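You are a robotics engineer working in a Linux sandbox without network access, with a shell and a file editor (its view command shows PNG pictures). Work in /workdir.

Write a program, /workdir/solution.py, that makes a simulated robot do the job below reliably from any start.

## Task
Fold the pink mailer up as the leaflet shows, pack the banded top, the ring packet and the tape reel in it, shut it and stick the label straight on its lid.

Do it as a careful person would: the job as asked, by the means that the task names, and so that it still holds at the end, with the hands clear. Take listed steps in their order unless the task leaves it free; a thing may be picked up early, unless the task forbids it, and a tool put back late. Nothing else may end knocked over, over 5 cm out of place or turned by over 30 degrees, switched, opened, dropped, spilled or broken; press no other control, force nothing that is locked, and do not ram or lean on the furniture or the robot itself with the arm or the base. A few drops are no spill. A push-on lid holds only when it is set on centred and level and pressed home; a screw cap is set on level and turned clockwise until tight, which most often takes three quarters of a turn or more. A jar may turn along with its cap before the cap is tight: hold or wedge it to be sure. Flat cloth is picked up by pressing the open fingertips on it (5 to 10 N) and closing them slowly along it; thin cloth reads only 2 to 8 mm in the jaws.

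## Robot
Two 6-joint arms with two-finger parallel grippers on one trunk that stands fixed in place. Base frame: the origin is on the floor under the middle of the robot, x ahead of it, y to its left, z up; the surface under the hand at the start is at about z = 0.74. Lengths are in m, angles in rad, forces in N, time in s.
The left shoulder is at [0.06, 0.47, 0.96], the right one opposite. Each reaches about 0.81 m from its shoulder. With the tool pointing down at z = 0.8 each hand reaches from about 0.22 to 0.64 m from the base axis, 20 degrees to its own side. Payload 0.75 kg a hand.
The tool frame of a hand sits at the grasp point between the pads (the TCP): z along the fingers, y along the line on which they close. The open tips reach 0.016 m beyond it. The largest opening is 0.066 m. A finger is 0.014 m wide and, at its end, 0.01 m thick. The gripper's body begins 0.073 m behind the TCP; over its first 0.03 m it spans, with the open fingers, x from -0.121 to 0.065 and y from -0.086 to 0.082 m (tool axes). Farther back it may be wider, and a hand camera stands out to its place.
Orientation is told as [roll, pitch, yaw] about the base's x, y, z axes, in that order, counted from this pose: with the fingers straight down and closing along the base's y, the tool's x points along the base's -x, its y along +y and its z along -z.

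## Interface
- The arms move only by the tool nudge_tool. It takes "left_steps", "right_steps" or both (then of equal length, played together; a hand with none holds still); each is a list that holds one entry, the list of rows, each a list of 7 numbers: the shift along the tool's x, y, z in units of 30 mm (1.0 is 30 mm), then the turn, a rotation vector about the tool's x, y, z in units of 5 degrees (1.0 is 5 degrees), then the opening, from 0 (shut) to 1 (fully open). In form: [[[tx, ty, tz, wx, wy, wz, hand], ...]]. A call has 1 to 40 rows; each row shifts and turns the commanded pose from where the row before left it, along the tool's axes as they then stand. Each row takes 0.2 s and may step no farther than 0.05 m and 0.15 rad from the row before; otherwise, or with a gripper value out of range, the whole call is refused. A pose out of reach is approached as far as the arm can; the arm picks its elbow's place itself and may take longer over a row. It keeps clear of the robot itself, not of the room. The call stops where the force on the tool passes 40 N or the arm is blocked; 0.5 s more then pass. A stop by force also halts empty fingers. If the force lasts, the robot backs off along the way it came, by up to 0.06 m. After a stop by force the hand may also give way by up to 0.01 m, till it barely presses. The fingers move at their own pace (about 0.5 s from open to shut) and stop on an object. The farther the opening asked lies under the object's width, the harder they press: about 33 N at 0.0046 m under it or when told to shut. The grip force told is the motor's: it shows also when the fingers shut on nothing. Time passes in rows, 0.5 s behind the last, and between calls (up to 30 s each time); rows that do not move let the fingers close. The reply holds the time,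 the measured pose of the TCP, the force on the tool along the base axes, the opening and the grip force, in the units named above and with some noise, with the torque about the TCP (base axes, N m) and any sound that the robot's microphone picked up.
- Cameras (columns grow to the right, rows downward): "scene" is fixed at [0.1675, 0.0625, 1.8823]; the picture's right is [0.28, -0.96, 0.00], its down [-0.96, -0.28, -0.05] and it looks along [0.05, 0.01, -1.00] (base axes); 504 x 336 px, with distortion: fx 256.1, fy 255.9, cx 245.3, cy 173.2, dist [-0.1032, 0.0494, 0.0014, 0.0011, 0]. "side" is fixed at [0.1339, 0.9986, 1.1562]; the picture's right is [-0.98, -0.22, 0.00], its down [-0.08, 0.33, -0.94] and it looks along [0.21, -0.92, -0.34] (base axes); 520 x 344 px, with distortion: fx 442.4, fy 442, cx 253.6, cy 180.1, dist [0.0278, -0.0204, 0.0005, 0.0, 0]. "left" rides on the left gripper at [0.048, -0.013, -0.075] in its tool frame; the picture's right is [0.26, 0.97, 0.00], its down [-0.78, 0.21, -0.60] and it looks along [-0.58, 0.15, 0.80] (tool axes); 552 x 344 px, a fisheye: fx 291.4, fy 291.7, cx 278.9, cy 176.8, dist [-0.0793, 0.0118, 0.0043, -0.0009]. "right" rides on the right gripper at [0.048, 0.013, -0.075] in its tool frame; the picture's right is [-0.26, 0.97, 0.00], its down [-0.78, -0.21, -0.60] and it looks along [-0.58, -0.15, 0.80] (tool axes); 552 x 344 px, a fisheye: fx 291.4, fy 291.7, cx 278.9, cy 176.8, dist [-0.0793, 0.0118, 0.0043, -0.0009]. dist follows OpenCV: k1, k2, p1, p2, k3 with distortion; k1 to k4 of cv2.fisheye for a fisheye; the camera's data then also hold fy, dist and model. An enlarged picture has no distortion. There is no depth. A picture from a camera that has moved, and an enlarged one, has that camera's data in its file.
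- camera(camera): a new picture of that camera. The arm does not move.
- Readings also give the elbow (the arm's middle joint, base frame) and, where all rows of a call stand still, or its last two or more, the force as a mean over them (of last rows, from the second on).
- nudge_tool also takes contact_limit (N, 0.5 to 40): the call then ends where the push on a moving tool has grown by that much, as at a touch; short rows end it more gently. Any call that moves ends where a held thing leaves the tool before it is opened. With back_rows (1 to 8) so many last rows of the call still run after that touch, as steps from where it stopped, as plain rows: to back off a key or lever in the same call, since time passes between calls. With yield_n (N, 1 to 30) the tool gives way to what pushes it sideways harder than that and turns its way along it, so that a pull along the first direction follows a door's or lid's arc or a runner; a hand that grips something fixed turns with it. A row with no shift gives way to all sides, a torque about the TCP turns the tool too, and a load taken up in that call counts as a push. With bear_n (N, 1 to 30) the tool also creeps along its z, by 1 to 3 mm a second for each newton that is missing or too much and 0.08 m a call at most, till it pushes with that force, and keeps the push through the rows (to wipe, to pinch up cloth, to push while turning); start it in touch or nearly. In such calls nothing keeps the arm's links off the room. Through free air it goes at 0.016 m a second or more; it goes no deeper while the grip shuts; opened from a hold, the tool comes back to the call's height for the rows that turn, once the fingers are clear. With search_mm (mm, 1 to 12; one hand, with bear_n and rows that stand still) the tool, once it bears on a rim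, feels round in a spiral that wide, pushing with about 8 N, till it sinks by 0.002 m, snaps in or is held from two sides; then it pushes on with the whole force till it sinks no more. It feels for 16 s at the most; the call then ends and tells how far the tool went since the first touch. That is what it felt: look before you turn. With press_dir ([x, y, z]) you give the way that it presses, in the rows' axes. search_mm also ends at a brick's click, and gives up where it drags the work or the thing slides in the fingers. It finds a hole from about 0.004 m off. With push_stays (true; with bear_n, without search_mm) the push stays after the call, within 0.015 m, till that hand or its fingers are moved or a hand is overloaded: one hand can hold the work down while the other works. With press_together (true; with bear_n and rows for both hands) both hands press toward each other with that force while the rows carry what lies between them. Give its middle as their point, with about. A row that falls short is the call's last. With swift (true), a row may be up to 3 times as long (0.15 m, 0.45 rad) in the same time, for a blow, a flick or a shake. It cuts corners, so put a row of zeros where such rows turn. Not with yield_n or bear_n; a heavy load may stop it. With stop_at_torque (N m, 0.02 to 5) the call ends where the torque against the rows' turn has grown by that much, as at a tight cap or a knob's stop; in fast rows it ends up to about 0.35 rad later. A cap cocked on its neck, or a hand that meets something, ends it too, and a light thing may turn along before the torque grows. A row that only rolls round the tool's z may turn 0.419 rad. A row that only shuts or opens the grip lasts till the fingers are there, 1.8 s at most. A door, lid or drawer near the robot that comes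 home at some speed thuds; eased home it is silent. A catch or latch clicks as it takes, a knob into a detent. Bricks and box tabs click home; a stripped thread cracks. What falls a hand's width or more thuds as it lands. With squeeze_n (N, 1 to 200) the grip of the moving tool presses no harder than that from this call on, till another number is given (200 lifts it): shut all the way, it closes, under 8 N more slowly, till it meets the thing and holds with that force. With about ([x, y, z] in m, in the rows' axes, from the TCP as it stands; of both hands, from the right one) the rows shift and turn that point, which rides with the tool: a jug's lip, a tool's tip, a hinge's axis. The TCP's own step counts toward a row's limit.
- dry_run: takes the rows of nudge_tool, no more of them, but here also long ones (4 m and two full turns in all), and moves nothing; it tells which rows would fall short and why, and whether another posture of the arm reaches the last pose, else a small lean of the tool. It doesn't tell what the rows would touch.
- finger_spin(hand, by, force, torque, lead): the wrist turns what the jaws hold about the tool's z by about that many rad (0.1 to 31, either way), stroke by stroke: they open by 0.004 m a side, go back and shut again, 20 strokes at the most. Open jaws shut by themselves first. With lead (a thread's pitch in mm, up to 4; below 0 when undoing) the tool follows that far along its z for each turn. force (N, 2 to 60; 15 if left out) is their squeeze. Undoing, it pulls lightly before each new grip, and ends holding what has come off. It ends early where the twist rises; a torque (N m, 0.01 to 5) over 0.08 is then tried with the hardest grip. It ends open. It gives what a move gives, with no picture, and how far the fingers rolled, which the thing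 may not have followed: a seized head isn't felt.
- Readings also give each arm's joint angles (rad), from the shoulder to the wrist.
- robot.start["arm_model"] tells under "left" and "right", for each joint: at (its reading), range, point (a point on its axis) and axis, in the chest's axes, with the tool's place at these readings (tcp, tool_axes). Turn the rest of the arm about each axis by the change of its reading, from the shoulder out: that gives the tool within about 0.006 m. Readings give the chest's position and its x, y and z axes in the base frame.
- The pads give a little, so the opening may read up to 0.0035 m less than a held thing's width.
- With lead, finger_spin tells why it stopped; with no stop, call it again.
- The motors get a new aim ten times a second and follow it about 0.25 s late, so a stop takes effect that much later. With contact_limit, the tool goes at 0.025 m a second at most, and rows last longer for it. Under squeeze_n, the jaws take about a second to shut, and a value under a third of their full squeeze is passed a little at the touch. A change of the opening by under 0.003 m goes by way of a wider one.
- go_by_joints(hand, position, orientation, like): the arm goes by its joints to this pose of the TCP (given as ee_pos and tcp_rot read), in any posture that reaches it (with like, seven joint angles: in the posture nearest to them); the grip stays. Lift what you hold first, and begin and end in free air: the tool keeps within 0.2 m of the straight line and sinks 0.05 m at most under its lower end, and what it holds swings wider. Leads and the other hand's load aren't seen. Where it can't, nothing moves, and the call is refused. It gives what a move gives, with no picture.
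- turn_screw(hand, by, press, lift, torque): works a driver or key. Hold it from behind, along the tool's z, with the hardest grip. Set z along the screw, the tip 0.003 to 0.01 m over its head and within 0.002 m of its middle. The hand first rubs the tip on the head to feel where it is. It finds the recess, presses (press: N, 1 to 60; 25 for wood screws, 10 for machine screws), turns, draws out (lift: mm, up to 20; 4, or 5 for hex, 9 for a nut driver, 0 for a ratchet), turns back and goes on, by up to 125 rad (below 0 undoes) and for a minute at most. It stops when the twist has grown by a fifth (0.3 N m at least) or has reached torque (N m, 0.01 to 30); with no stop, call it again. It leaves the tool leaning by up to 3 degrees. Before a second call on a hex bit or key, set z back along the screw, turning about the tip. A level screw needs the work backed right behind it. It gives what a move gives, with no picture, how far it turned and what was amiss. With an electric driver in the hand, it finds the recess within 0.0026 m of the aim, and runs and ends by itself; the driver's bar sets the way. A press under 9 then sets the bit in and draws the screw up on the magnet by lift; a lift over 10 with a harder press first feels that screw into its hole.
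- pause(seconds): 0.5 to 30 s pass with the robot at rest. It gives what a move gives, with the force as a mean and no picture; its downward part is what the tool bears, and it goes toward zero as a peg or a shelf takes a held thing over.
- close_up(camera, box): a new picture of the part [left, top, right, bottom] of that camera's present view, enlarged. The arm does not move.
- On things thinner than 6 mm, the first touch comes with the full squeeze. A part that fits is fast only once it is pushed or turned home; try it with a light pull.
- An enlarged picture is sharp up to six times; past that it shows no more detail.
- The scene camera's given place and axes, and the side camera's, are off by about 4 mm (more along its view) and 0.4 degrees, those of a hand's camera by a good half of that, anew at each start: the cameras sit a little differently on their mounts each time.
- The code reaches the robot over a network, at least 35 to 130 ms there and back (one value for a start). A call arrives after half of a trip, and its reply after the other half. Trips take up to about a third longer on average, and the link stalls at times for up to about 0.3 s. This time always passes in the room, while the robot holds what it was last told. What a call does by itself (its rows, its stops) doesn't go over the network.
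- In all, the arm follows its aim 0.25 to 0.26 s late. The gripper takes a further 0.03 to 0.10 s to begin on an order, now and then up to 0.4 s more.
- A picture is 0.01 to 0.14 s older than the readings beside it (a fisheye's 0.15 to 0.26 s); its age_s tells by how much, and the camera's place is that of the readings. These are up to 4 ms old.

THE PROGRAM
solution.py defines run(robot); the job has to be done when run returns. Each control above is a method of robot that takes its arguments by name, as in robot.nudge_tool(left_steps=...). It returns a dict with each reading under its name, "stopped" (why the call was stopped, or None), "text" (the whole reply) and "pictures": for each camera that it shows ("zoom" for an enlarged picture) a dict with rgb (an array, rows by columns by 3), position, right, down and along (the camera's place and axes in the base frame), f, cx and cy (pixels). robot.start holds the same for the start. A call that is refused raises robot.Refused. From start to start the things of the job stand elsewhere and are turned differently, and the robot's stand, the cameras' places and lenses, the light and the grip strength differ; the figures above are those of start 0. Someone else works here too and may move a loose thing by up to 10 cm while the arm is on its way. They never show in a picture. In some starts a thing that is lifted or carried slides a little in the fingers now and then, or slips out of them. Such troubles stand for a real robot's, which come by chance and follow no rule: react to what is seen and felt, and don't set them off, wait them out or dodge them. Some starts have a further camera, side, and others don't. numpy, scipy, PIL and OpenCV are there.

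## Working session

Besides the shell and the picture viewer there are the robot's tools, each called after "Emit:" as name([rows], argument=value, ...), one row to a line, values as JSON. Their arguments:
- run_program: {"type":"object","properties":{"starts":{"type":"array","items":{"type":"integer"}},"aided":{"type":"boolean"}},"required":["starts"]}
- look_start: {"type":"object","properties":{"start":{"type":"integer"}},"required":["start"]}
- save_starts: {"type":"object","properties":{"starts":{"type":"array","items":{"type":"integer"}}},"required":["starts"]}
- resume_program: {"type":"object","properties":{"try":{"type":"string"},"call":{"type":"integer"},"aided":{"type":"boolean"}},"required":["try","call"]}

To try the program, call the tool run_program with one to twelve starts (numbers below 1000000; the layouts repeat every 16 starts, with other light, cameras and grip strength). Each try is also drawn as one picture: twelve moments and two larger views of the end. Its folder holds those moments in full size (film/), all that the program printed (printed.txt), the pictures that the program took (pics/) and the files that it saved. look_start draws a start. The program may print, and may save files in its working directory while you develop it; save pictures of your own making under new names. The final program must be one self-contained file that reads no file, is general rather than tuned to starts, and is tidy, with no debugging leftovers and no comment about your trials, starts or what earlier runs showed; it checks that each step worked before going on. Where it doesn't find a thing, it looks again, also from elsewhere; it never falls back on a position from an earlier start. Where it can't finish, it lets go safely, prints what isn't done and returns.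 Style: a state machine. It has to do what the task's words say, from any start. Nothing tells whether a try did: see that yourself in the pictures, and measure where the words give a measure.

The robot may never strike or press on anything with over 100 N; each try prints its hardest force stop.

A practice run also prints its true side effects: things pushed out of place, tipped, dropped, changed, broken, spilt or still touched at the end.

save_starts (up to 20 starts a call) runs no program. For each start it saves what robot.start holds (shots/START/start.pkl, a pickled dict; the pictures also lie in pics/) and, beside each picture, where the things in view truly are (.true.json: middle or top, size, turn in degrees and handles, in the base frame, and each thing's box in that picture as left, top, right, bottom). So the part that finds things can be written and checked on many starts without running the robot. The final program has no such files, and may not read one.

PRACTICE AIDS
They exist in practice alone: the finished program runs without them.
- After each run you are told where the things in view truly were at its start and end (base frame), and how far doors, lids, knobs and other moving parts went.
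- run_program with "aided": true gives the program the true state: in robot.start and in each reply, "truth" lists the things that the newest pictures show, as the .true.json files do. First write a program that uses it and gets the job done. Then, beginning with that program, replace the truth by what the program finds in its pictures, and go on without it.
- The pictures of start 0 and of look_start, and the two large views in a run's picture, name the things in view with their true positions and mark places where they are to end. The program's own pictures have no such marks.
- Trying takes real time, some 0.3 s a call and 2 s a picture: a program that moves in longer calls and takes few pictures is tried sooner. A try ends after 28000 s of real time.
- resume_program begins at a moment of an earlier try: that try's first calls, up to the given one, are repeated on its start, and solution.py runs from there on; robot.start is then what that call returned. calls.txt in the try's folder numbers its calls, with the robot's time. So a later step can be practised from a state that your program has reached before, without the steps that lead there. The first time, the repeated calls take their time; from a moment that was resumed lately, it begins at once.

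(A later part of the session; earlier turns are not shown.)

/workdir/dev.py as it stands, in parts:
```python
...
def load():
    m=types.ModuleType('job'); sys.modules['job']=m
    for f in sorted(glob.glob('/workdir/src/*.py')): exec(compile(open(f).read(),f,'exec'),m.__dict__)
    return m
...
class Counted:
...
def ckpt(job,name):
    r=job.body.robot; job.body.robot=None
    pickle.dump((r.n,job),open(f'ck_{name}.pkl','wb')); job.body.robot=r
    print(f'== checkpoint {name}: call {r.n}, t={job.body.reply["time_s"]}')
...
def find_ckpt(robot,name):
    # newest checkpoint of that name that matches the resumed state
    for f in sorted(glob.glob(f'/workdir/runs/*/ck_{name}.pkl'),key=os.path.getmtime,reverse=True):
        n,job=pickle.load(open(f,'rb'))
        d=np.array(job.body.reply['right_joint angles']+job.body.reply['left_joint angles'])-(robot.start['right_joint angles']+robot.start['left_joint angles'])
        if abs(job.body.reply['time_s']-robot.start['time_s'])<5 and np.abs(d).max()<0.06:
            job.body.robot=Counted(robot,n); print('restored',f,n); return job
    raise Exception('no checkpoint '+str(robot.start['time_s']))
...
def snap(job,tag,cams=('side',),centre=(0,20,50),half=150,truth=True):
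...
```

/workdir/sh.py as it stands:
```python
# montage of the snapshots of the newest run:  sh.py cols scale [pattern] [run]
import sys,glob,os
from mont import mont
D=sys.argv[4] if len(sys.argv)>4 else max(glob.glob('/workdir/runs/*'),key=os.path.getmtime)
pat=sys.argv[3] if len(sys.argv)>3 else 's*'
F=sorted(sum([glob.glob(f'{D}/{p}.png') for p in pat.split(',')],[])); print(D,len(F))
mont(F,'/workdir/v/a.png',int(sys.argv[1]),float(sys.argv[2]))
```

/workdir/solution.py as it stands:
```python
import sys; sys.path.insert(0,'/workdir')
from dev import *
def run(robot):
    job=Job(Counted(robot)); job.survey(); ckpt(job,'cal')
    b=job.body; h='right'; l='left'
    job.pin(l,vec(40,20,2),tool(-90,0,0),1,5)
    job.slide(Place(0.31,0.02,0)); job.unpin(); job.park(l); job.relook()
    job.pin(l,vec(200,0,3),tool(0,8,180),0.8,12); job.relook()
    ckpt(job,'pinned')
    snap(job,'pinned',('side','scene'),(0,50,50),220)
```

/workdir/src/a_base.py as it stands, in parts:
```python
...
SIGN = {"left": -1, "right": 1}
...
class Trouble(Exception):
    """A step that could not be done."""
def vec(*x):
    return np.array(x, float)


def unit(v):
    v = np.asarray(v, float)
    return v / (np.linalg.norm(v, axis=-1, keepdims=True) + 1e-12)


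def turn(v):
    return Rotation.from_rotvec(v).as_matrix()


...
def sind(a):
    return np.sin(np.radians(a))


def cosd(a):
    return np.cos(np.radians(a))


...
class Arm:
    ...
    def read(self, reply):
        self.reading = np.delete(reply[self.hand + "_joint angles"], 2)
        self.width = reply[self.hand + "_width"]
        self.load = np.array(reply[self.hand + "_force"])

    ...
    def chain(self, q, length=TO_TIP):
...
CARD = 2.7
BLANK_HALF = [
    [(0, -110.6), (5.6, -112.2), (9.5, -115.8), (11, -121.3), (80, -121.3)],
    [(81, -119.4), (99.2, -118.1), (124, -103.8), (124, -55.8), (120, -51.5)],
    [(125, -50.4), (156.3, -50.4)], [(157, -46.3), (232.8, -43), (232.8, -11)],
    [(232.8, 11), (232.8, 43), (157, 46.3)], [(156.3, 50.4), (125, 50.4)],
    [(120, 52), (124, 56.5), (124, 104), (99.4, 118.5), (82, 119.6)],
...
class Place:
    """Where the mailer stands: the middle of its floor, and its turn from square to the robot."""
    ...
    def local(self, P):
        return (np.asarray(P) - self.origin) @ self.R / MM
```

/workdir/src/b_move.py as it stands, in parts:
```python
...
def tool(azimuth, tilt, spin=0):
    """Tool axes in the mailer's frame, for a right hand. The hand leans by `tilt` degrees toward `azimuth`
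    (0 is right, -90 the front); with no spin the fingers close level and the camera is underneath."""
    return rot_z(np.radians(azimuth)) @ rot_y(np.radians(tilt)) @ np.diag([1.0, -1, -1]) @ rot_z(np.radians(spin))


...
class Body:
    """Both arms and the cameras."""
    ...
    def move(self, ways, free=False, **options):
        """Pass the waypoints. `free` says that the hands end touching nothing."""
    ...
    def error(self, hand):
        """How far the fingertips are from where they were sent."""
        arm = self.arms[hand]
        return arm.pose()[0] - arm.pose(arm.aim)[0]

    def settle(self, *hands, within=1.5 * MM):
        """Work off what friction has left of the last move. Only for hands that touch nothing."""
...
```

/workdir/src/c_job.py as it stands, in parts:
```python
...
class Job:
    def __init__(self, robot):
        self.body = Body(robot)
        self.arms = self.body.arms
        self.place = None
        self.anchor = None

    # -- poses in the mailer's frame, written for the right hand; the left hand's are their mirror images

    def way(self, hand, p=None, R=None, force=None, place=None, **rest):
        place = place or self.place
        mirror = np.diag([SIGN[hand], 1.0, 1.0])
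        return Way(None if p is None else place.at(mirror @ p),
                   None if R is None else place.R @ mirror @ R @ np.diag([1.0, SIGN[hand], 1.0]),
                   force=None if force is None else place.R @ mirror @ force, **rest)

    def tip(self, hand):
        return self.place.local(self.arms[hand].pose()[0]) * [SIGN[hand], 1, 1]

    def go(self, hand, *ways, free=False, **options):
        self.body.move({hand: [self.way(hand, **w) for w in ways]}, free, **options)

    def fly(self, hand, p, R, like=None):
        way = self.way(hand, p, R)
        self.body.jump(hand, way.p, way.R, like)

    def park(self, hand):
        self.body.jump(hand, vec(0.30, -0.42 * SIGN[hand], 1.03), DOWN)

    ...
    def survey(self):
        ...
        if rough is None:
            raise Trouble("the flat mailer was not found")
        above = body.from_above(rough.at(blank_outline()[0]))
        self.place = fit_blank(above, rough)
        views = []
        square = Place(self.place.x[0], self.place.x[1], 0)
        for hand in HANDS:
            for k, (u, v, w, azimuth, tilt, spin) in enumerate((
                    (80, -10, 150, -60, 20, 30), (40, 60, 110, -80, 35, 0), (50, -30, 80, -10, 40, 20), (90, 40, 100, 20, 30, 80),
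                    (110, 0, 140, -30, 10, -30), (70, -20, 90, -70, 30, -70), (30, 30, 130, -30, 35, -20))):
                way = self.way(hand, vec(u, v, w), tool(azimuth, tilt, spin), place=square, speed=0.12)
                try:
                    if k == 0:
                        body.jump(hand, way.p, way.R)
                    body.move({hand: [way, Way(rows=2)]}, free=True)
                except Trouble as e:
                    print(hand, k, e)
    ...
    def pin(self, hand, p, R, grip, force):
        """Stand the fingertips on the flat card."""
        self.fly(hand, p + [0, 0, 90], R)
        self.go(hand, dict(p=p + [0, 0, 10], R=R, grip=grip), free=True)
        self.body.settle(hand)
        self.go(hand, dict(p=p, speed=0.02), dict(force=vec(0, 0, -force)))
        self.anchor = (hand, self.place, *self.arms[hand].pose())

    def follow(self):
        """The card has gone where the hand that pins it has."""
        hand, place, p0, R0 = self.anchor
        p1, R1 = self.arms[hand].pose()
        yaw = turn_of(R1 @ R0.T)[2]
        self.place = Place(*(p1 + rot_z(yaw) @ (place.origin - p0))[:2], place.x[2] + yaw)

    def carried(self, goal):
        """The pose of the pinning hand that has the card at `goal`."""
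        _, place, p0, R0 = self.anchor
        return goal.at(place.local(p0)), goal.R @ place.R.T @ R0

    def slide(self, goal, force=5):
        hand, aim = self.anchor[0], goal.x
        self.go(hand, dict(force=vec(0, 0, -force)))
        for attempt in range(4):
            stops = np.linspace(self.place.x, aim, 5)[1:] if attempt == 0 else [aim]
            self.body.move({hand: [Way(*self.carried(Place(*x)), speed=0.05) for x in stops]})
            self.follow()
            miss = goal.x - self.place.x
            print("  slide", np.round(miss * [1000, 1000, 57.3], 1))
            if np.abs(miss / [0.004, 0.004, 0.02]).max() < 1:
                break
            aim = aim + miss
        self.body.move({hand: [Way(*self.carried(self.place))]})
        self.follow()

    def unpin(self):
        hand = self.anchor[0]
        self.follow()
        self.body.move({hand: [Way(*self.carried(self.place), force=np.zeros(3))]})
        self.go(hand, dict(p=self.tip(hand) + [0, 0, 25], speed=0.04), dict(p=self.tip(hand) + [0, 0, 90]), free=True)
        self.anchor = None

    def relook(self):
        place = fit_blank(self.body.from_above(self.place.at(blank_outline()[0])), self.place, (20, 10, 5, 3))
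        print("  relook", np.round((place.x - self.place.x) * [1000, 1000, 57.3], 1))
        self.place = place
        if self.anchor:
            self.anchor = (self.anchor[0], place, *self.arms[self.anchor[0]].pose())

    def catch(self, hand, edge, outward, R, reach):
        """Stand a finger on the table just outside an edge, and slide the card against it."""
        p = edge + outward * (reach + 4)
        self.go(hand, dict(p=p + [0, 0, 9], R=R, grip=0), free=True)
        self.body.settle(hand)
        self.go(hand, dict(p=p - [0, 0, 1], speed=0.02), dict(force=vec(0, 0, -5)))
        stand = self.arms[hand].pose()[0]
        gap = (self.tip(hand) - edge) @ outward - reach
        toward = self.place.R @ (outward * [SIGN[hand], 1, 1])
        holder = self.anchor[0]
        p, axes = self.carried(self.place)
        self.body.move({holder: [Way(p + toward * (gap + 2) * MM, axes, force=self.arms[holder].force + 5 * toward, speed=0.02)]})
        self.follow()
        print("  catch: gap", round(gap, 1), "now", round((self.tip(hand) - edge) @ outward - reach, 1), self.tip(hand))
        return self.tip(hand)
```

```bash
cd /workdir; cat >> src/a_base.py <<'EOF'


# ---------------------------------------------------------------- the mailer as hinged panels

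def panel_table():
    """name: (parent, a point of the crease, the way out from it, outline), all as they lie in the flat blank."""
    def both(half):
        return half + [(-u, v) for u, v in half[::-1] if u]

    ear = [(80, 51.7), (120, 51.7), (124, 56), (124, 104), (99.3, 118.3), (80, 119.6)]
    table = {
        "floor": (None, None, None, both([(83.2, -49), (83.2, 49)])),
        "front": ("floor", (0, -49), (0, -1), both(BLANK_HALF[0] + [(80, -49)])),
        "back": ("floor", (0, 49), (0, 1), both([(80, 49), (80, 122.2)])),
        "lid": ("back", (0, 122.2), (0, 1), both([(72.5, 122.2), (72.5, 217.3)])),
        "tuck": ("lid", (0, 217.3), (0, 1), both([(67, 217.3)] + BLANK_HALF[-1][1:-1]))}
    for side, s in SIGN.items():
        for name, parent, u, outline in (
                ("front ear", "front", 80, [(u, -v) for u, v in ear[::-1]]),
                ("back ear", "back", 80, ear),
                ("wing", "lid", 72.5, [(72.5, 125)] + BLANK_HALF[-2][1:-1] + [(72.5, 210.2)]),
                ("outer", "floor", 83.2, [(83.2, -50.4), (156.2, -50.4), (156.2, 50.4), (83.2, 50.4)]),
                ("top", side + " outer", 156.2, [(156.2, -46.3), (163, -46.3), (163, 46.3), (156.2, 46.3)]),
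                ("inner", side + " top", 163, [(163, -46.3), (232.8, -43), (232.8, 43), (163, 46.3)])):
            table[side + " " + name] = (parent, (s * u, 0), (s, 0), [(s * u, v) for u, v in outline[::s]])
    return table


PANELS = panel_table()


def panel_frames(folds):
    """For each panel, the turn and shift that take it from the flat blank to where these folds (degrees) put it."""
    frames = {"floor": (np.eye(3), np.zeros(3))}
    for name, (parent, crease, out, _) in PANELS.items():
        if parent:
            R0, t0 = frames[parent]
            R, c = turn(vec(out[1], -out[0], 0) * np.radians(folds.get(name, 0))), vec(*crease, CARD / 2)
            frames[name] = R0 @ R, R0 @ (c - R @ c) + t0
    return frames
EOF
cat > clear.py <<'EOF'
# dev only: clearance of planned moves against panels, table, plate and the other hand
import numpy as np, cv2, sys
J=sys.modules['job']
def box(x,y,z,s=12):
    g=[np.linspace(a,b,max(2,int(abs(b-a)/s)+2)) for a,b in (x,y,z)]
    P=np.stack(np.meshgrid(*g),-1).reshape(-1,3)
    on=sum((P[:,i]==g[i][0])|(P[:,i]==g[i][-1]) for i in range(3))>0
    return P[on]
FIX={'rail':box((-28,28),(-76,76),(-115,-89)),'cam':box((45,65),(-25,25),(-108,-88)),'brk':box((-115,-35),(-25,25),(-155,-113)),'wrist':box((-32,32),(-32,32),(-245,-115))}
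def parts(arm,q,grip):
    p,R,pts,_=arm.chain(q); g=grip*33; F=[]
    for z in np.arange(28,89,6):
        w=min(28,7+21*z/66); t=min(26,max(10,0.45*z))
        F+=[(x,s*(g+y),-z) for x in(-w,0,w) for s in(-1,1) for y in ((0,) if x else (0,t))]
    out={k:v*1e-3@R.T+p for k,v in dict(FIX,fing=np.array(F)).items()}
    d=J.unit(pts[2]-pts[3]); a=J.unit(np.cross(d,[0,0,1.])); b=np.cross(d,a)
    out['fore']=np.array([pts[3]+d*s+0.03*(a*np.cos(k)+b*np.sin(k)) for s in np.arange(0,0.3,0.02) for k in np.arange(0,6.28,0.785)])
    return out
def seg_dist(P,poly):
    A=np.array(poly,float); B=np.roll(A,-1,0); D=B-A
    t=np.clip(((P[:,None]-A)*D).sum(2)/((D*D).sum(1)+1e-9),0,1); d=np.linalg.norm(P[:,None]-A-t[...,None]*D,axis=2).min(1)
    c=((A[:,1]>P[:,None,1])!=(B[:,1]>P[:,None,1]))&(P[:,None,0]<D[:,0]*(P[:,None,1]-A[:,1])/(D[:,1]+1e-12)+A[:,0])
    return np.where(c.sum(1)%2,0,d)
def check(job,Q,folds,res):
    S={h:parts(job.arms[h],*Q[h]) for h in Q}
    def note(k,d): res[k]=min(res.get(k,1e9),d)
    fr=J.panel_frames(folds)
    for h,ps in S.items():
        for k,P in ps.items():
            note((h[0],k,'table'),(P[:,2].min()-0.74)*1e3)
            note((h[0],k,'plate'),np.maximum(P[:,0]-0.18,P[:,2]-0.833).min()*1e3)
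            L=job.place.local(P)
            if np.abs(L).max(1).min()>300: continue
            for n,(R,t) in fr.items():
                X=(L-t)@R; near=np.abs(X[:,2]-1.35)<20
                if near.any(): note((h[0],k,n),np.hypot(seg_dist(X[near,:2],J.PANELS[n][3]),X[near,2]-1.35).min()-1.35)
    from scipy.spatial import cKDTree
    for k,P in S['left'].items():
        T=cKDTree(P)
        for k2,P2 in S['right'].items(): note(('l',k,'R'+k2),T.query(P2,distance_upper_bound=0.1)[0].min()*1e3-15)
def report(res,limit=8):
    return ' '.join('%s:%s-%s=%.0f'%(*k,d) for k,d in sorted(res.items(),key=lambda x:x[1]) if d<limit)
EOF
python - <<'EOF'
import sys; sys.path.insert(0,'/workdir')
from dev import *
f=panel_frames({'front':90,'back':90,'right outer':90,'right top':90,'right inner':90,'left outer':90,'lid':90,'tuck':90,'left wing':90,'right front ear':90})
for n,P in (('right inner',(232.8,0,1.35)),('tuck',(0,283,1.35)),('left wing',(-135,170,1.35)),('right front ear',(124,-56,1.35)),('left outer',(-156,0,1.35))): print(n,f[n][0]@P+f[n][1])
import json
for s in (5,):
    for t in json.load(open(f'shots/{s}/pics/000_scene.true.json'))['things']:
        if 'mailer' not in t['name'] or t['name']=='pink mailer': print(t)
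EOF
cat runs/020_start5/calls.txt | tail -25 | cut -c1-150
```

```text
right inner [76.4   0.    4.55]
tuck [  0.   -46.1    8.85]
left wing [-72.5    1.2   12.05]
right front ear [80.   -5.    8.35]
left outer [-83.2    0.    74.15]
{'name': 'pink mailer', 'centre': [0.334, 0.048, 0.741], 'size': [0.166, 0.098, 0.003], 'yaw': -101.0, 'tilt': 0, 'foot_top_z': [0.74, 0.743], 'box': [244, 163, 293, 194]}
{'name': 'banded top', 'centre': [0.447, 0.372, 0.757], 'size': [0.115, 0.05, 0.017], 'yaw': -83.0, 'tilt': 0, 'foot_top_z': [0.749, 0.766], 'box': [154, 147, 189, 168]}
{'name': 'ring packet', 'centre': [0.372, 0.389, 0.757], 'size': [0.058, 0.042, 0.016], 'yaw': -95.0, 'tilt': 0, 'foot_top_z': [0.749, 0.765], 'box': [160, 173, 178, 187]}
{'name': 'tape reel', 'centre': [0.304, 0.341, 0.757], 'size': [0.05, 0.05, 0.016], 'yaw': -87.0, 'tilt': 0, 'foot_top_z': [0.749, 0.765], 'box': [177, 190, 193, 205]}
{'name': 'label', 'centre': [0.325, -0.325, 0.815], 'size': [0.06, 0.085, 0.0], 'yaw': -90.0, 'tilt': 0, 'foot_top_z': [0.814, 0.816], 'box': [373, 148, 394, 170]}
{'name': 'small green board', 'centre': [0.378, 0.369, 0.744], 'size': [0.15, 0.22, 0.009], 'yaw': -87.0, 'tilt': 0, 'foot_top_z': [0.74, 0.749], 'box': [152, 143, 202, 213]}
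39 51.2 s camera
40 53.4 s nudge_tool
41 53.5 s camera
42 55.6 s go_by_joints
43 58.5 s go_by_joints
44 60.2 s nudge_tool
45 61.8 s nudge_tool
46 62.5 s nudge_tool
47 64.5 s nudge_tool
48 65.2 s nudge_tool
49 66.0 s nudge_tool
50 66.7 s nudge_tool
51 67.7 s nudge_tool
52 70.0 s nudge_tool
53 71.8 s go_by_joints
54 71.9 s close_up
55 73.9 s go_by_joints
56 76.2 s nudge_tool
57 76.9 s nudge_tool
58 77.7 s nudge_tool
59 79.4 s nudge_tool
60 79.5 s close_up
61 79.6 s camera
62 79.7 s close_up
63 79.7 s close_up
```

```bash
cd /workdir; for r in 016 017; do echo == $r; cat runs/${r}_start5/solution.py; done | cut -c1-220; tail -22 runs/017_start5/printed.txt | cut -c1-170
```

```text
== 016
import sys; sys.path.insert(0,'/workdir')
from dev import *
def run(robot):
    job=find_ckpt(robot,'e2')
    b=job.body; h='right'; l='left'; a=job.arms[h]; W=job.way
    R=tool(0,0,0); off=vec(7,0,0); v=78
    b.move({h:[W(h,vec(240,25,30),grip=0),W(h,vec(130,v,30)+off,R),W(h,vec(129,v,8)+off)]}); b.settle(h)
    b.move({h:[W(h,vec(129,v,-1)+off,speed=0.02),W(h,force=vec(0,0,-5))]}); tip(job,h,'down'); tip(job,l)
    for u in (45,42):
        b.move({l:[W(l,vec(u,0,4.5),speed=0.02,force=vec(-3,0,-10))]}); tip(job,l,u); tip(job,h)
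    u0=job.place.local(a.pose()[0])[0]-7
    arc=lambda d,r=43:vec(u0-44+r*cosd(d),v,-0.5+r*sind(d))+off
    F=lambda d,f=2:vec(-f*cosd(d),0,-f*sind(d))
    C=(90,v,20)
    b.move({h:[W(h,arc(0),force=vec(-4,0,-3))]}); tip(job,h)
    b.move({h:[W(h,arc(d),force=F(d,4),speed=0.02) for d in (5,10)]}); tip(job,h)
    snap(job,'a10',('side',),C,70)
    b.move({h:[W(h,arc(d),force=F(d,2),speed=0.02) for d in (20,30,40)]})
    snap(job,'a40',('side',),C,70)
    for k,(u,w) in enumerate(((105,20),(92,20),(78,20),(62,16),(55,5))):
        b.move({h:[W(h,vec(u,v,w),force=F(0,0),speed=0.03)]})
        snap(job,'push%d'%k,('side',),C,70)
        b.move({h:[W(h,vec(100,v,22),speed=0.03),W(h,vec(140,v,6),speed=0.03)]})
        snap(job,'free%d'%k,('side',),C,70)
== 017
import sys; sys.path.insert(0,'/workdir')
from dev import *
def run(robot):
    job=find_ckpt(robot,'e2')
    b=job.body; h='right'; l='left'; a=job.arms[h]; W=job.way
    R=tool(0,0,0); off=vec(7,0,0); v=22
    b.move({h:[W(h,vec(240,v,30),grip=0),W(h,vec(238,v,30)+off,R),W(h,vec(238,v,8)+off)]}); b.settle(h)
    b.move({h:[W(h,vec(238,v,-1)+off,speed=0.02),W(h,force=vec(0,0,-5))]}); tip(job,h,'down'); tip(job,l)
    b.move({l:[W(l,vec(42,0,4.5),speed=0.02,force=vec(-3,0,-10))]}); tip(job,l); tip(job,h)
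    u0=job.place.local(a.pose()[0])[0]-7
    arc=lambda d,r=149:vec(u0-150+r*cosd(d),v,-0.5+r*sind(d))+off
    F=lambda d,f=2:vec(-f*cosd(d),0,-f*sind(d))
    C=(130,v,60)
    b.move({h:[W(h,arc(0),force=vec(-4,0,-3))]}); tip(job,h)
    b.move({h:[W(h,arc(d),force=F(d,4),speed=0.02) for d in (5,10)]}); tip(job,h)
    snap(job,'a10',('side',),C,120)
    b.move({h:[W(h,arc(20,143),force=F(20,0),speed=0.03),W(h,arc(30,125),tool(0,15,0),speed=0.03)]})
    snap(job,'a30',('side',),C,120)
    b.move({h:[W(h,arc(38,95),tool(0,35,0),speed=0.03)]})
    snap(job,'a38',('side',),C,120)
    for k,(u,w) in enumerate(((125,50),(92,55),(65,50),(45,35))):
        b.move({h:[W(h,vec(u,v,w),tool(0,45,0),speed=0.03)]})
        snap(job,'push%d'%k,('side',),C,120)
        b.move({h:[W(h,vec(100,v,50),speed=0.03),W(h,vec(150,v,15),speed=0.03)]})
        snap(job,'free%d'%k,('side',),C,120)
restored /workdir/runs/010_start5/ck_e2.pkl 41
    down R [244.1  21.8  -0.6] dq [ 1 -1 -1  1 -1 -1] F [-2  2 14]
     L [-49.3   0.8   5.8] dq [ 0 -2 -1  2 -1 -7] F [-3 -5 16]
     L [-45.7   2.6   5.3] dq [-8 -3  1 -8  0  4] F [-11  -8  21]
     R [243.7  22.1  -0.6] dq [ 1 -1 -1  1 -3 -1] F [-3  2 14]
     R [244.1  21.8  -0.5] dq [-2  0  0  1  5  3] F [14 -5  6]
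     R [240.2  22.5  24.6] dq [-3  5 -6  6  5 -1] F [ 5  0 -5]
[49] 01 a10: L[-46 3 6] e[-4 3 1] F[-12 -8 21] w0 R[240 22 25] e[ 0 0 -1] F[ 5 0 -5] w0  RIW=10 ROW=1 RWT=10 | box [ 0 -4  1] yaw 0.9 tilt 0
[51] 02 a30: L[-45 4 6] e[-3 4 2] F[-10 -8 21] w0 R[202 22 62] e[0 0 0] F[-5 4 -2] w0  RIW=17 ROW=8 RWT=37 | box [ 1 -4  1] yaw 0.9 tilt 0
[53] 03 a38: L[-45 4 5] e[-3 4 1] F[-9 -7 21] w0 R[170 23 57] e[ 2 1 -1] F[1 1 2] w0  RIW=12 ROW=25 RWT=35 | box [ 1 -4  1] yaw 0.9 tilt 0
[55] 04 push0: L[-45 4 6] e[-3 4 1] F[-10 -6 20] w0 R[118 28 68] e[-7 6 18] F[13 -6 23] w0  RIW=5 ROW=66 RWT=70 | box [ 1 -3  1] yaw 1.9 tilt 0
[57] 05 free0: L[-44 3 6] e[-2 3 1] F[-8 -4 18] w0 R[150 22 15] e[0 0 0] F[-2 1 3] w0  RIW=4 ROW=40 RWT=35 | box [ 2 -3  1] yaw 1.9 tilt 0
[59] 06 push1: L[-44 5 6] e[-2 5 1] F[-8 -4 18] w0 R[93 24 54] e[ 1 2 -1] F[-1 1 -4] w0  RIW=4 ROW=91 RWT=35 | box [ 2 -3  1] yaw 1.9 tilt 0
[61] 07 free1: L[-44 4 5] e[-2 4 1] F[-8 -4 18] w0 R[149 21 14] e[-1 -1 -1] F[-2 1 3] w0  RIW=4 ROW=44 RWT=34 | box [ 3 -3  1] yaw 1.9 tilt 0
[63] 08 push2: L[-43 4 6] e[-1 4 1] F[-6 -4 18] w0 R[67 24 48] e[ 2 2 -2] F[ 8 -2 2] w0  RIW=4 ROW=118 RWT=34 | box [ 3 -3  1] yaw 1.9 tilt 0
[65] 09 free2: L[-43 4 6] e[-1 4 1] F[-7 -2 18] w0 R[151 21 14] e[ 1 -1 -1] F[-1 1 3] w0  RIW=4 ROW=57 RWT=34 | box [ 3 -3  1] yaw 1.9 tilt 0
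[67] 10 push3: L[-44 5 5] e[-2 5 1] F[-8 -3 19] w0 R[54 27 30] e[ 9 5 -5] F[18 -4 8] w0  RIW=4 ROW=141 RWT=32 | box [ 3 -1  1] yaw 2.9 tilt 0
[69] 11 free3: L[-43 6 6] e[-1 6 1] F[-7 -2 18] w0 R[150 21 13] e[ 0 -1 -2] F[-2 1 4] w0  RIW=4 ROW=72 RWT=32 | box [2 0 1] yaw 2.9 tilt 0
```

```bash
cd /workdir; python - <<'EOF'
s=open('src/c_job.py').read()
s=s.replace("""        self.anchor = None

    # -- poses""","""        self.anchor = None
        self.folds = {}

    # -- poses""")
s=s.replace("(50, -30, 80, -10, 40, 20), ","")
a=s.index("    def slide(self"); b=s.index("    def unpin(self")
s=s[:a]+'''    def slide(self, x, y):
        """Drag the mailer there with the hand that pins it."""
        goal = Place(x, y, self.place.x[2])
        p, R = self.carried(goal)
        pull = 0.4 * np.linalg.norm(self.arms[self.anchor[0]].force) * unit(goal.origin - self.place.origin)
        force = self.arms[self.anchor[0]].force
        self.body.move({self.anchor[0]: [Way(force=force + pull), Way(p, R, speed=0.05), Way(force=force)]})
        self.follow()

    def square_up(self, goal):
        """Drag the flat blank to its working place, with one finger of each hand on it."""
        for _ in range(5):
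            miss = goal.x - self.place.x
            print("  square", np.round(miss * [1000, 1000, 57.3], 1))
            if np.abs(miss / [0.008, 0.012, 0.05]).max() < 1:
                return
            start, end = self.place, Place(*goal.x[:2], self.place.x[2] + np.clip(miss[2], -0.36, 0.36))
            stance = Place(np.clip(start.x[0], 0.29, 0.35), start.x[1], 0)

            def stand(height, place=start, **rest):
                ways = {h: self.way(h, vec(95, 0, height), tool(0, 15, 90), place=stance, **rest) for h in HANDS}
                return {h: [Way(place.at(start.local(w.p)), place.R @ start.R.T @ w.R, 0, w.force, w.speed)]
                        for h, w in ways.items()}

            def both(*steps, free=False):
                self.body.move({h: [s[h][0] for s in steps] for h in HANDS}, free)

            both(stand(90, speed=0.15), stand(12), free=True)
            both(stand(2, speed=0.03), stand(2, force=-7 * EZ))
            both(*[stand(2, Place(*x), speed=0.05) for x in np.linspace(start.x, end.x, 4)[1:]])
            for h in HANDS:
                print("   ", h, np.round(self.body.error(h) / MM, 1))
            both(stand(2, end, force=0 * EZ), stand(40, end))
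            self.place = end
            self.relook()
        raise Trouble("the blank could not be squared up")

'''+s[b:]
s+='''
    def point(self, panel, uv, folds=None):
        """Where a point of a panel is, for the right hand's side, with these folds."""
        R, t = panel_frames(self.folds if folds is None else folds)[panel]
        return R @ vec(*uv, CARD / 2) + t

    def raise_edge(self, hand, crease, panel, edge, outward, R, angle):
        """Catch the edge of a panel that lies flat and swing it up about a crease."""
        outward = vec(*outward, 0)
        reach = 7 * abs(outward @ R[:, 0]) + 10 * abs(outward @ R[:, 1])
        low = 7 * abs(R[2, 0]) + 10 * abs(R[2, 1])
        start = self.catch(hand, vec(*edge, low), outward, R, reach)
        ways = [dict(p=start, force=-4 * outward - 3 * EZ)]
        for a in np.linspace(0, angle, int(angle / 6) + 1)[1:]:
            shift = self.point(panel, edge, {crease: a}) - self.point(panel, edge, {})
            push = panel_frames({crease: a})[panel][0] @ -outward * np.interp(a, [10, 35], [4, 0])
            ways.append(dict(p=start + shift - EZ * np.interp(a, [35, 80], [0, 8]), force=push,
                             speed=np.interp(a, [10, 30], [0.025, 0.06])))
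        self.folds[crease] = angle
        self.go(hand, *ways)
'''
open('src/c_job.py','w').write(s)
s=open('dev.py').read()
s+='''
import clear
JOB=[None]; LAST=[{}]
_plan=Body.plan
def plan(self,ways):
    steps=_plan(self,ways); job=JOB[0]
    if job is not None and job.place is not None and not getattr(job,'nocheck',0):
        n=max(map(len,steps.values())); res={}; f0,f1=LAST[0],dict(job.folds)
        for i in sorted(set(np.linspace(0,n-1,min(n,6)).astype(int))):
            t=(i+1)/n; f={k:f0.get(k,0)*(1-t)+f1.get(k,0)*t for k in {*f0,*f1}}
            clear.check(job,{h:steps[h][i][:2] if h in steps else (a.q,a.grip) for h,a in self.arms.items()},f,res)
        LAST[0]=f1; r=clear.report(res,6)
        if r: print('  [%d] near: %s'%(self.robot.n+1,r))
    return steps
def watch(job): JOB[0]=job; LAST[0]=dict(job.folds); Body.plan=plan; return job
'''
open('dev.py','w').write(s)
EOF
cat > solution.py <<'EOF'
import sys; sys.path.insert(0,'/workdir')
from dev import *
def run(robot):
    job=Job(Counted(robot)); job.survey(); ckpt(job,'cal'); watch(job)
    b=job.body; h='right'; l='left'
    job.square_up(Place(0.30,0.02,0)); ckpt(job,'square')
    cams=('side','scene') if 'side' in robot.start['pictures'] else ('scene',)
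    job.park(h)
    job.pin(l,vec(25,0,5),tool(0,20,90),0,12); job.relook()
    R=tool(-20,25,0)
    job.fly(h,vec(97,217,80),R)
    job.raise_edge(h,'back','right wing',(92,203),(0.347,0.938),R,85)
    snap(job,'back',cams,(0,50,80),220)
    job.go(h,dict(p=job.tip(h)+[70,25,0]),dict(p=vec(200,60,200)))
    job.folds['back']=40
    snap(job,'back free',cams,(0,50,80),220)
    job.slide(0.39,0.02); ckpt(job,'back1')
    R=tool(0,12,-90)
    job.fly(h,vec(45,-132,80),R)
    job.raise_edge(h,'front','front',(45,-121.3),(0,-1),R,50)
    snap(job,'front',cams,(0,0,50),150)
    job.go(h,dict(p=job.tip(h)+[0,-35,0]),dict(p=vec(200,-100,150)))
    job.folds['front']=22
    snap(job,'front free',cams,(0,0,50),150); ckpt(job,'front1')
EOF
```

```text
(no output)
```

Emit:
run_program(starts=[5,12], aided=true)

```text
start 5: the program ran to its end; ended at 118 s after 87 calls; force stops 0; side effects: order box is still touched; picture: runs/021_start5/film.png
truly, at the start (base frame, m): pink mailer middle [0.334, 0.048, 0.741], turned -101.0 degrees; banded top middle [0.447, 0.372, 0.757], turned -83.0 degrees; pink mailer inside top [0.338, 0.047, 0.743], turned -101.0 degrees; ring packet middle [0.372, 0.389, 0.757], turned -95.0 degrees; tape reel middle [0.304, 0.341, 0.757], turned -87.0 degrees; label middle [0.325, -0.325, 0.815], turned -90.0 degrees; small green board middle [0.378, 0.369, 0.744], turned -87.0 degrees; pink mailer left inner wall middle [0.373, 0.243, 0.741], turned to 0.0 degrees (shut 90.0, open 0.0); pink mailer left wall top middle [0.365, 0.205, 0.741], turned to 0.0 degrees (shut 90.0, open 0.0); pink mailer right outer wall middle [0.31, -0.07, 0.741], turned to -0.0 degrees (shut 90.0, open 0.0); pink mailer right front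 ear middle [0.232, -0.035, 0.741], turned to -0.0 degrees (shut 90.0, open 0.0); pink mailer right wall top middle [0.302, -0.109, 0.741], turned to 0.0 degrees (shut 90.0, open 0.0); pink mailer front wall middle [0.25, 0.065, 0.741], turned to -0.0 degrees (shut 90.0, open 0.0); pink mailer left outer wall middle [0.357, 0.166, 0.741], turned to -0.0 degrees (shut 90.0, open 0.0); pink mailer right back ear middle [0.396, -0.068, 0.741], turned to 0.0 degrees (shut 90.0, open 0.0); pink mailer right inner wall middle [0.295, -0.147, 0.741], turned to 0.0 degrees (shut 90.0, open 0.0)
truly, at the end (base frame, m): pink mailer middle [0.383, 0.028, 0.741], turned -93.0 degrees; banded top middle [0.447, 0.372, 0.757], turned -83.0 degrees; pink mailer inside top [0.387, 0.028, 0.743], turned -93.0 degrees; ring packet middle [0.372, 0.389, 0.757], turned -95.0 degrees; tape reel middle [0.304, 0.341, 0.757], turned -87.0 degrees; label middle [0.325, -0.325, 0.815], turned -90.0 degrees; pink mailer left outer wall middle [0.389, 0.148, 0.742], turned to 0.1 degrees (shut 90.0, open 0.0); pink mailer back wall middle [0.469, 0.024, 0.741], turned to 0.0 degrees (shut 90.0, open 0.0); pink mailer front wall middle [0.298, 0.032, 0.742], turned to 0.1 degrees (shut 90.0, open 0.0); pink mailer left back ear middle [0.472, 0.125, 0.742], turned to 0.2 degrees (shut 90.0, open 0.0); pink mailer left front ear middle [0.304, 0.133, 0.742], turned to 0.2 degrees (shut 90.0, open 0.0); pink mailer left wall top middle [0.391, 0.188, 0.742], turned to 0.1 degrees (shut 90.0, open 0.0); pink mailer right outer wall middle [0.377, -0.092, 0.742], turned to 0.1 degrees (shut 90.0, open 0.0); pink mailer right back ear middle [0.462, -0.078, 0.742], turned to 0.5 degrees (shut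 90.0, open 0.0); pink mailer right front ear middle [0.294, -0.069, 0.742], turned to 0.0 degrees (shut 90.0, open 0.0); pink mailer left inner wall middle [0.393, 0.226, 0.742], turned to -0.0 degrees (shut 90.0, open 0.0)
truly, parts that move: pink mailer left inner wall turns from 90 (shut) to 0 (open) degrees: 0 at the start, 0 to 0 on the way, -0 at the end; pink mailer left wall top turns from 90 (shut) to 0 (open) degrees: 0 at the start, 0 to 0.1 on the way, 0.1 at the end; pink mailer right outer wall turns from 90 (shut) to 0 (open) degrees: -0 at the start, -0 to 0.1 on the way, 0.1 at the end; pink mailer right front ear turns from 90 (shut) to 0 (open) degrees: -0 at the start, -0 to -0 on the way, 0 at the end; pink mailer right wall top turns from 90 (shut) to 0 (open) degrees: 0 at the start, 0 to 0.1 on the way, -0 at the end; pink mailer front wall turns from 90 (shut) to 0 (open) degrees: -0 at the start, -0 to 0.2 on the way, 0.1 at the end; pink mailer left outer wall turns from 90 (shut) to 0 (open) degrees: -0 at the start, -0 to 0.1 on the way, 0.1 at the end; pink mailer right back ear turns from 90 (shut) to 0 (open) degrees: 0 at the start, 0 to 0.5 on the way, 0.5 at the end
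calibrated 12 1.21 [ 0.34   0.042 -0.208] [array([3.6, 3.8, 0.5, 0.1]), array([3.6, 3.4, 0.2, 0. ])]
== checkpoint cal: call 42, t=55.5
  square [-39.7 -22.1  11.9]
    left [7.4 5.7 2.5]
    right [3.2 0.4 1.3]
  relook [ 8.7  4.4 -2. ]
  square [-8.7 -4.4  2. ]
    left [8.  5.4 1.9]
    right [2.4 1.2 1.9]
  relook [ 4.7  1.1 -1.1]
  square [-4.7 -1.1  1.1]
== checkpoint square: call 52, t=73.0
  relook [ 0.3 -0.2  0. ]
  catch: gap 4.9 now -0.7 [ 93.643 212.323   1.825]
  [68] near: l:brk-left wing=-1 l:brk-tuck=-1 l:brk-lid=-1 r:fing-right wing=1
[71] 01 back: L[-25 0 3] e[ 2 -1 -1] F[-6 -9 18] w0 R[ 93 72 146] e[-1 1 -2] F[-7 7 -1] w0  | box [-5 -5  1] yaw 0.4 tilt 0
  [72] near: l:brk-left wing=-1 l:brk-lid=-1
[74] 02 back free: L[-25 0 3] e[2 0 0] F[-5 -8 17] w0 R[200 62 201] e[0 2 1] F[-6 5 -2] w0  | box [-5 -5  1] yaw 0.4 tilt 0
  [75] near: l:brk-lid=-1 l:fing-back=-1 l:brk-left wing=-1 l:fing-lid=-1 l:brk-tuck=-1 l:rail-left wing=6
== checkpoint back1: call 75, t=103.7
  catch: gap 3.9 now 5.4 [  44.035 -133.687    2.525]
[84] 03 front: L[-27 -2 4] e[-2 6 1] F[5 8 6] w0 R[ 46 -107 55] e[2 1 0] F[-2 1 -5] w0  | box [ -3 -14   1] yaw -1.5 tilt 0
[87] 04 front free: L[-27 -2 4] e[-2 5 1] F[5 8 6] w0 R[ 200 -102 149] e[ 0 -2 -1] F[-6 4 -1] w0  | box [ -3 -15   1] yaw -1.5 tilt 0
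== checkpoint front1: call 87, t=117.8

start 12: the program ran to its end; ended at 116 s after 80 calls; force stops 0; side effects: order box is still touched; picture: runs/021_start12/film.png
truly, at the start (base frame, m): pink mailer middle [0.313, -0.024, 0.741], turned -114.0 degrees; banded top middle [0.413, 0.353, 0.757], turned -89.0 degrees; pink mailer inside top [0.317, -0.026, 0.743], turned -114.0 degrees; ring packet middle [0.278, 0.512, 0.748], turned 108.0 degrees; tape reel middle [0.267, 0.335, 0.757], turned -93.0 degrees; label middle [0.274, -0.325, 0.815], turned -90.0 degrees; small green board middle [0.343, 0.356, 0.744], turned -93.0 degrees; pink mailer front wall middle [0.236, 0.011, 0.741], turned to -0.0 degrees (shut 90.0, open 0.0); pink mailer right outer wall middle [0.264, -0.134, 0.741], turned to -0.0 degrees (shut 90.0, open 0.0); pink mailer back wall middle [0.392, -0.06, 0.741], turned to -0.0 degrees (shut 90.0, open 0.0); pink mailer right front ear middle [0.195, -0.082, 0.741], turned to -0.0 degrees (shut 90.0, open 0.0); pink mailer right back ear middle [0.348, -0.151, 0.741], turned to 0.0 degrees (shut 90.0, open 0.0); pink mailer right wall top middle [0.248, -0.17, 0.741], turned to 0.0 degrees (shut 90.0, open 0.0); pink mailer left front ear middle [0.279, 0.103, 0.741], turned to -0.0 degrees (shut 90.0, open 0.0); pink mailer left outer wall middle [0.363, 0.085, 0.741], turned to -0.0 degrees (shut 90.0, open 0.0); pink mailer left back ear middle [0.432, 0.034, 0.741], turned to 0.0 degrees (shut 90.0, open 0.0)
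truly, at the end (base frame, m): pink mailer middle [0.371, 0.02, 0.741], turned -94.0 degrees; banded top middle [0.413, 0.353, 0.757], turned -89.0 degrees; pink mailer inside top [0.375, 0.02, 0.743], turned -94.0 degrees; ring packet middle [0.278, 0.512, 0.748], turned 108.0 degrees; tape reel middle [0.267, 0.335, 0.757], turned -93.0 degrees; label middle [0.274, -0.325, 0.815], turned -90.0 degrees; pink mailer back wall middle [0.457, 0.013, 0.741], turned to 0.0 degrees (shut 90.0, open 0.0); pink mailer left outer wall middle [0.381, 0.14, 0.741], turned to 0.0 degrees (shut 90.0, open 0.0); pink mailer left back ear middle [0.463, 0.115, 0.742], turned to 0.1 degrees (shut 90.0, open 0.0); pink mailer front wall middle [0.286, 0.026, 0.742], turned to 0.0 degrees (shut 90.0, open 0.0); pink mailer left front ear middle [0.295, 0.128, 0.742], turned to 0.4 degrees (shut 90.0, open 0.0); pink mailer left wall top middle [0.384, 0.179, 0.742], turned to 0.0 degrees (shut 90.0, open 0.0); pink mailer right back ear middle [0.447, -0.088, 0.742], turned to 0.4 degrees (shut 90.0, open 0.0); pink mailer right outer wall middle [0.362, -0.1, 0.742], turned to 0.1 degrees (shut 90.0, open 0.0); pink mailer left inner wall middle [0.387, 0.218, 0.742], turned to -0.0 degrees (shut 90.0, open 0.0); pink mailer lid middle [0.54, 0.007, 0.742], turned to 0.0 degrees (shut 90.0, open 0.0)
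truly, parts that move: pink mailer front wall turns from 90 (shut) to 0 (open) degrees: -0 at the start, -0 to 0.2 on the way, 0 at the end; pink mailer right outer wall turns from 90 (shut) to 0 (open) degrees: -0 at the start, -0 to 0.2 on the way, 0.1 at the end; pink mailer back wall turns from 90 (shut) to 0 (open) degrees: -0 at the start, -0 to -0 on the way, 0 at the end; pink mailer right front ear turns from 90 (shut) to 0 (open) degrees: -0 at the start, -0 to 0.1 on the way, 0.1 at the end; pink mailer right back ear turns from 90 (shut) to 0 (open) degrees: 0 at the start, 0 to 0.4 on the way, 0.4 at the end; pink mailer right wall top turns from 90 (shut) to 0 (open) degrees: 0 at the start, -0.1 to 0.3 on the way, -0.1 at the end; pink mailer left front ear turns from 90 (shut) to 0 (open) degrees: -0 at the start, -0 to 0.4 on the way, 0.4 at the end; pink mailer left outer wall turns from 90 (shut) to 0 (open) degrees: -0 at the start, -0 to 0.2 on the way, 0 at the end
calibrated 12 0.82 [ 0.311 -0.026 -0.433] [array([ 3.9,  3.4,  0.5, -0.2]), array([4. , 2.9, 0.6, 0.3])]
== checkpoint cal: call 42, t=57.1
  square [-11.1  46.2  24.8]
    left [ 3.8 -0.   1.6]
    right [ 2.8 -3.4  0.7]
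  relook [ 4.2 -3.6 -1.2]
  square [-4.2  3.6  5.4]
    left [6.7 0.8 2.4]
    right [-2.8 -0.3  0.7]
  relook [ 2.7 -0.2 -2.5]
  square [-2.7  0.2  2.5]
== checkpoint square: call 52, t=74.5
  relook [ 0.3 -0.6  0. ]
  catch: gap 4.4 now -0.8 [ 93.275 212.419   0.962]
  [63] near: l:brk-left wing=-1 l:brk-tuck=-1 l:brk-lid=-1 r:fing-right wing=1
[66] 01 back: L[-25 0 3] e[1 0 0] F[-5 -7 16] w0 R[ 94 73 146] e[ 1 1 -1] F[-7 6 -2] w0  | box [-1  3  1] yaw -0.3 tilt 0
  [67] near: l:brk-left wing=-1 l:brk-lid=-1
[69] 02 back free: L[-25 0 3] e[1 0 0] F[-4 -7 17] w0 R[199 61 199] e[-1 1 -1] F[-5 6 -2] w0  | box [-1  3  1] yaw -0.3 tilt 0
  [70] near: l:brk-tuck=-1 l:brk-lid=-1 l:fing-back=-1 l:brk-left wing=-1 l:fing-lid=-0 l:rail-left wing=5
== checkpoint back1: call 70, t=102.3
  catch: gap 4.1 now 2.0 [  46.985 -130.269    3.084]
[77] 03 front: L[-26 -2 5] e[-1 3 1] F[6 8 3] w0 R[ 48 -104 57] e[1 1 1] F[-2 1 -6] w0  | box [  2 -12   1] yaw -1.0 tilt 0
[80] 04 front free: L[-26 -4 4] e[-1 1 1] F[3 5 3] w0 R[ 200 -100 150] e[0 0 0] F[-6 3 -2] w0  | box [  2 -14   1] yaw -1.0 tilt 0
== checkpoint front1: call 80, t=115.4
```

```bash
cd /workdir; python sh.py 4 0.6 's01*,s03*' runs/021_start5; cat mont.py | head -20
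```

```text
runs/021_start5 4
import cv2,numpy as np,sys,os
def mont(files,out,cols=3,scale=1.0):
    L=[cv2.imread(f) if isinstance(f,str) else f for f in files]
    L=[cv2.resize(l,None,fx=scale,fy=scale,interpolation=cv2.INTER_CUBIC if scale>1 else cv2.INTER_AREA) for l in L]
    for l,f in zip(L,files):
        if isinstance(f,str):
            cv2.putText(l,os.path.basename(f)[:-4],(3,14),0,0.5,(0,0,0),3);cv2.putText(l,os.path.basename(f)[:-4],(3,14),0,0.5,(0,255,255),1)
    rows=[]
    W=max(l.shape[1] for l in L)
    for i in range(0,len(L),cols):
        r=L[i:i+cols]; H=max(l.shape[0] for l in r)
        o=np.zeros((H,W*cols,3),np.uint8)
        for j,l in enumerate(r): o[:l.shape[0],j*W:j*W+l.shape[1]]=l
        rows.append(o)
    cv2.imwrite(out,np.vstack(rows))
if __name__=='__main__':
    mont(sys.argv[3:],'/workdir/v/a.png',int(sys.argv[1]),float(sys.argv[2]))
```

View /workdir/v/a.png

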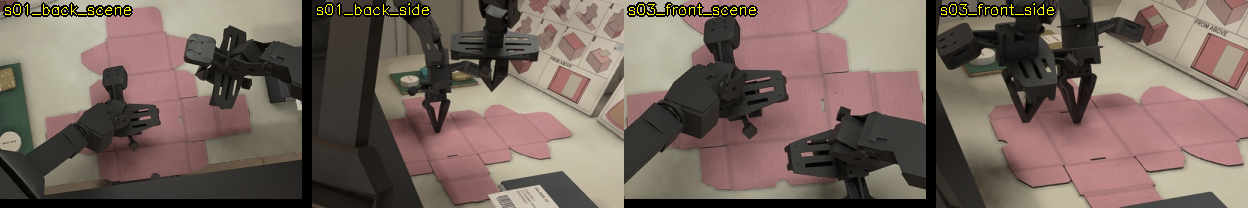

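```bash
cd /workdir; python - <<'EOF'
s=open('src/c_job.py').read()
a=s.index("    def catch(self"); b=s.index("    def point(self")
s=s[:a]+s[b:]
a=s.index("    def raise_edge(self")
s=s[:a]+'''    def raise_edge(self, hand, crease, panel, edge, facing, angle, push=None, force=7, spin=0, steps=None):
        """Slide a finger along the table against the edge of a flat panel, and lift it by friction about a crease.
        The edge faces the azimuth `facing`."""
        outward = vec(cosd(facing), sind(facing), 0)
        push = force * (-outward if push is None else vec(*push, 0))
        R = tool(facing, -2, spin)
        start = vec(*edge, -1) + outward * (7 * abs(outward @ R[:, 0]) + 10 * abs(outward @ R[:, 1]))
        self.go(hand, dict(p=start + 4 * outward + 10 * EZ, R=R, grip=0), free=True)
        self.body.settle(hand)
        self.go(hand, dict(p=start + 4 * outward, speed=0.02), dict(force=-6 * EZ))
        print("  down", self.tip(hand) - start)
        self.go(hand, dict(p=start, force=push - 6 * EZ, rows=4))
        print("  in", self.tip(hand) - start)
        self.go(hand, dict(force=push - 1 * EZ, rows=3))
        print("  in", self.tip(hand) - start)
        ways = []
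        for a in [2, 5, *np.linspace(10, angle, int(angle / 8))]:
            shift = self.point(panel, edge, {crease: a}) - self.point(panel, edge, {})
            ways.append(dict(p=start + shift, force=panel_frames({crease: a})[panel][0] @ push * np.interp(a, [15, 50], [1, 0.4]),
                             speed=np.interp(a, [5, 20], [0.015, 0.04])))
        if steps:
            for w in ways:
                self.go(hand, w)
                steps()
            self.folds[crease] = angle
        else:
            self.folds[crease] = angle
            self.go(hand, *ways)
'''
open('src/c_job.py','w').write(s)
EOF
cat > solution.py <<'EOF'
import sys; sys.path.insert(0,'/workdir')
from dev import *
def run(robot):
    job=watch(find_ckpt(robot,'square'))
    b=job.body; h='right'; l='left'
    job.park(h)
    job.pin(l,vec(40,0,5),tool(0,20,0),0,22); job.relook(); ckpt(job,'pinned')
    st=lambda:snap(job,'c',('side',),(100,110,30),70)
    job.fly(h,vec(117,121,80),tool(60,-2,0))
    job.raise_edge(h,'back','right back ear',(111.6,111.2),60,45,push=(-0.15,-1),steps=st)
    job.go(h,dict(p=job.tip(h)+[50,0,0],force=0*EZ),dict(p=vec(200,60,100)))
    job.folds['back']=20
    snap(job,'back free',('side','scene'),(0,50,80),220)
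    st=lambda:snap(job,'f',('side',),(45,-110,30),70)
    job.fly(h,vec(45,-132,80),tool(-90,-2,0))
    job.raise_edge(h,'front','front',(45,-121.3),-90,50,steps=st)
    job.go(h,dict(p=job.tip(h)+[0,-25,0],force=0*EZ),dict(p=vec(200,-100,150)))
    job.folds['front']=22
    snap(job,'front free',('side','scene'),(0,0,50),150)
EOF
python - <<'EOF'
s=open('/workdir/solution.py').read()
s=s.replace("    st=lambda:snap(job,'f'","    job.slide(0.39,0.02); job.unpin(); job.relook(); job.pin(l,vec(40,0,5),tool(0,20,0),0,22)\n    st=lambda:snap(job,'f'")
open('/workdir/solution.py','w').write(s)
EOF
```

```text
(no output)
```

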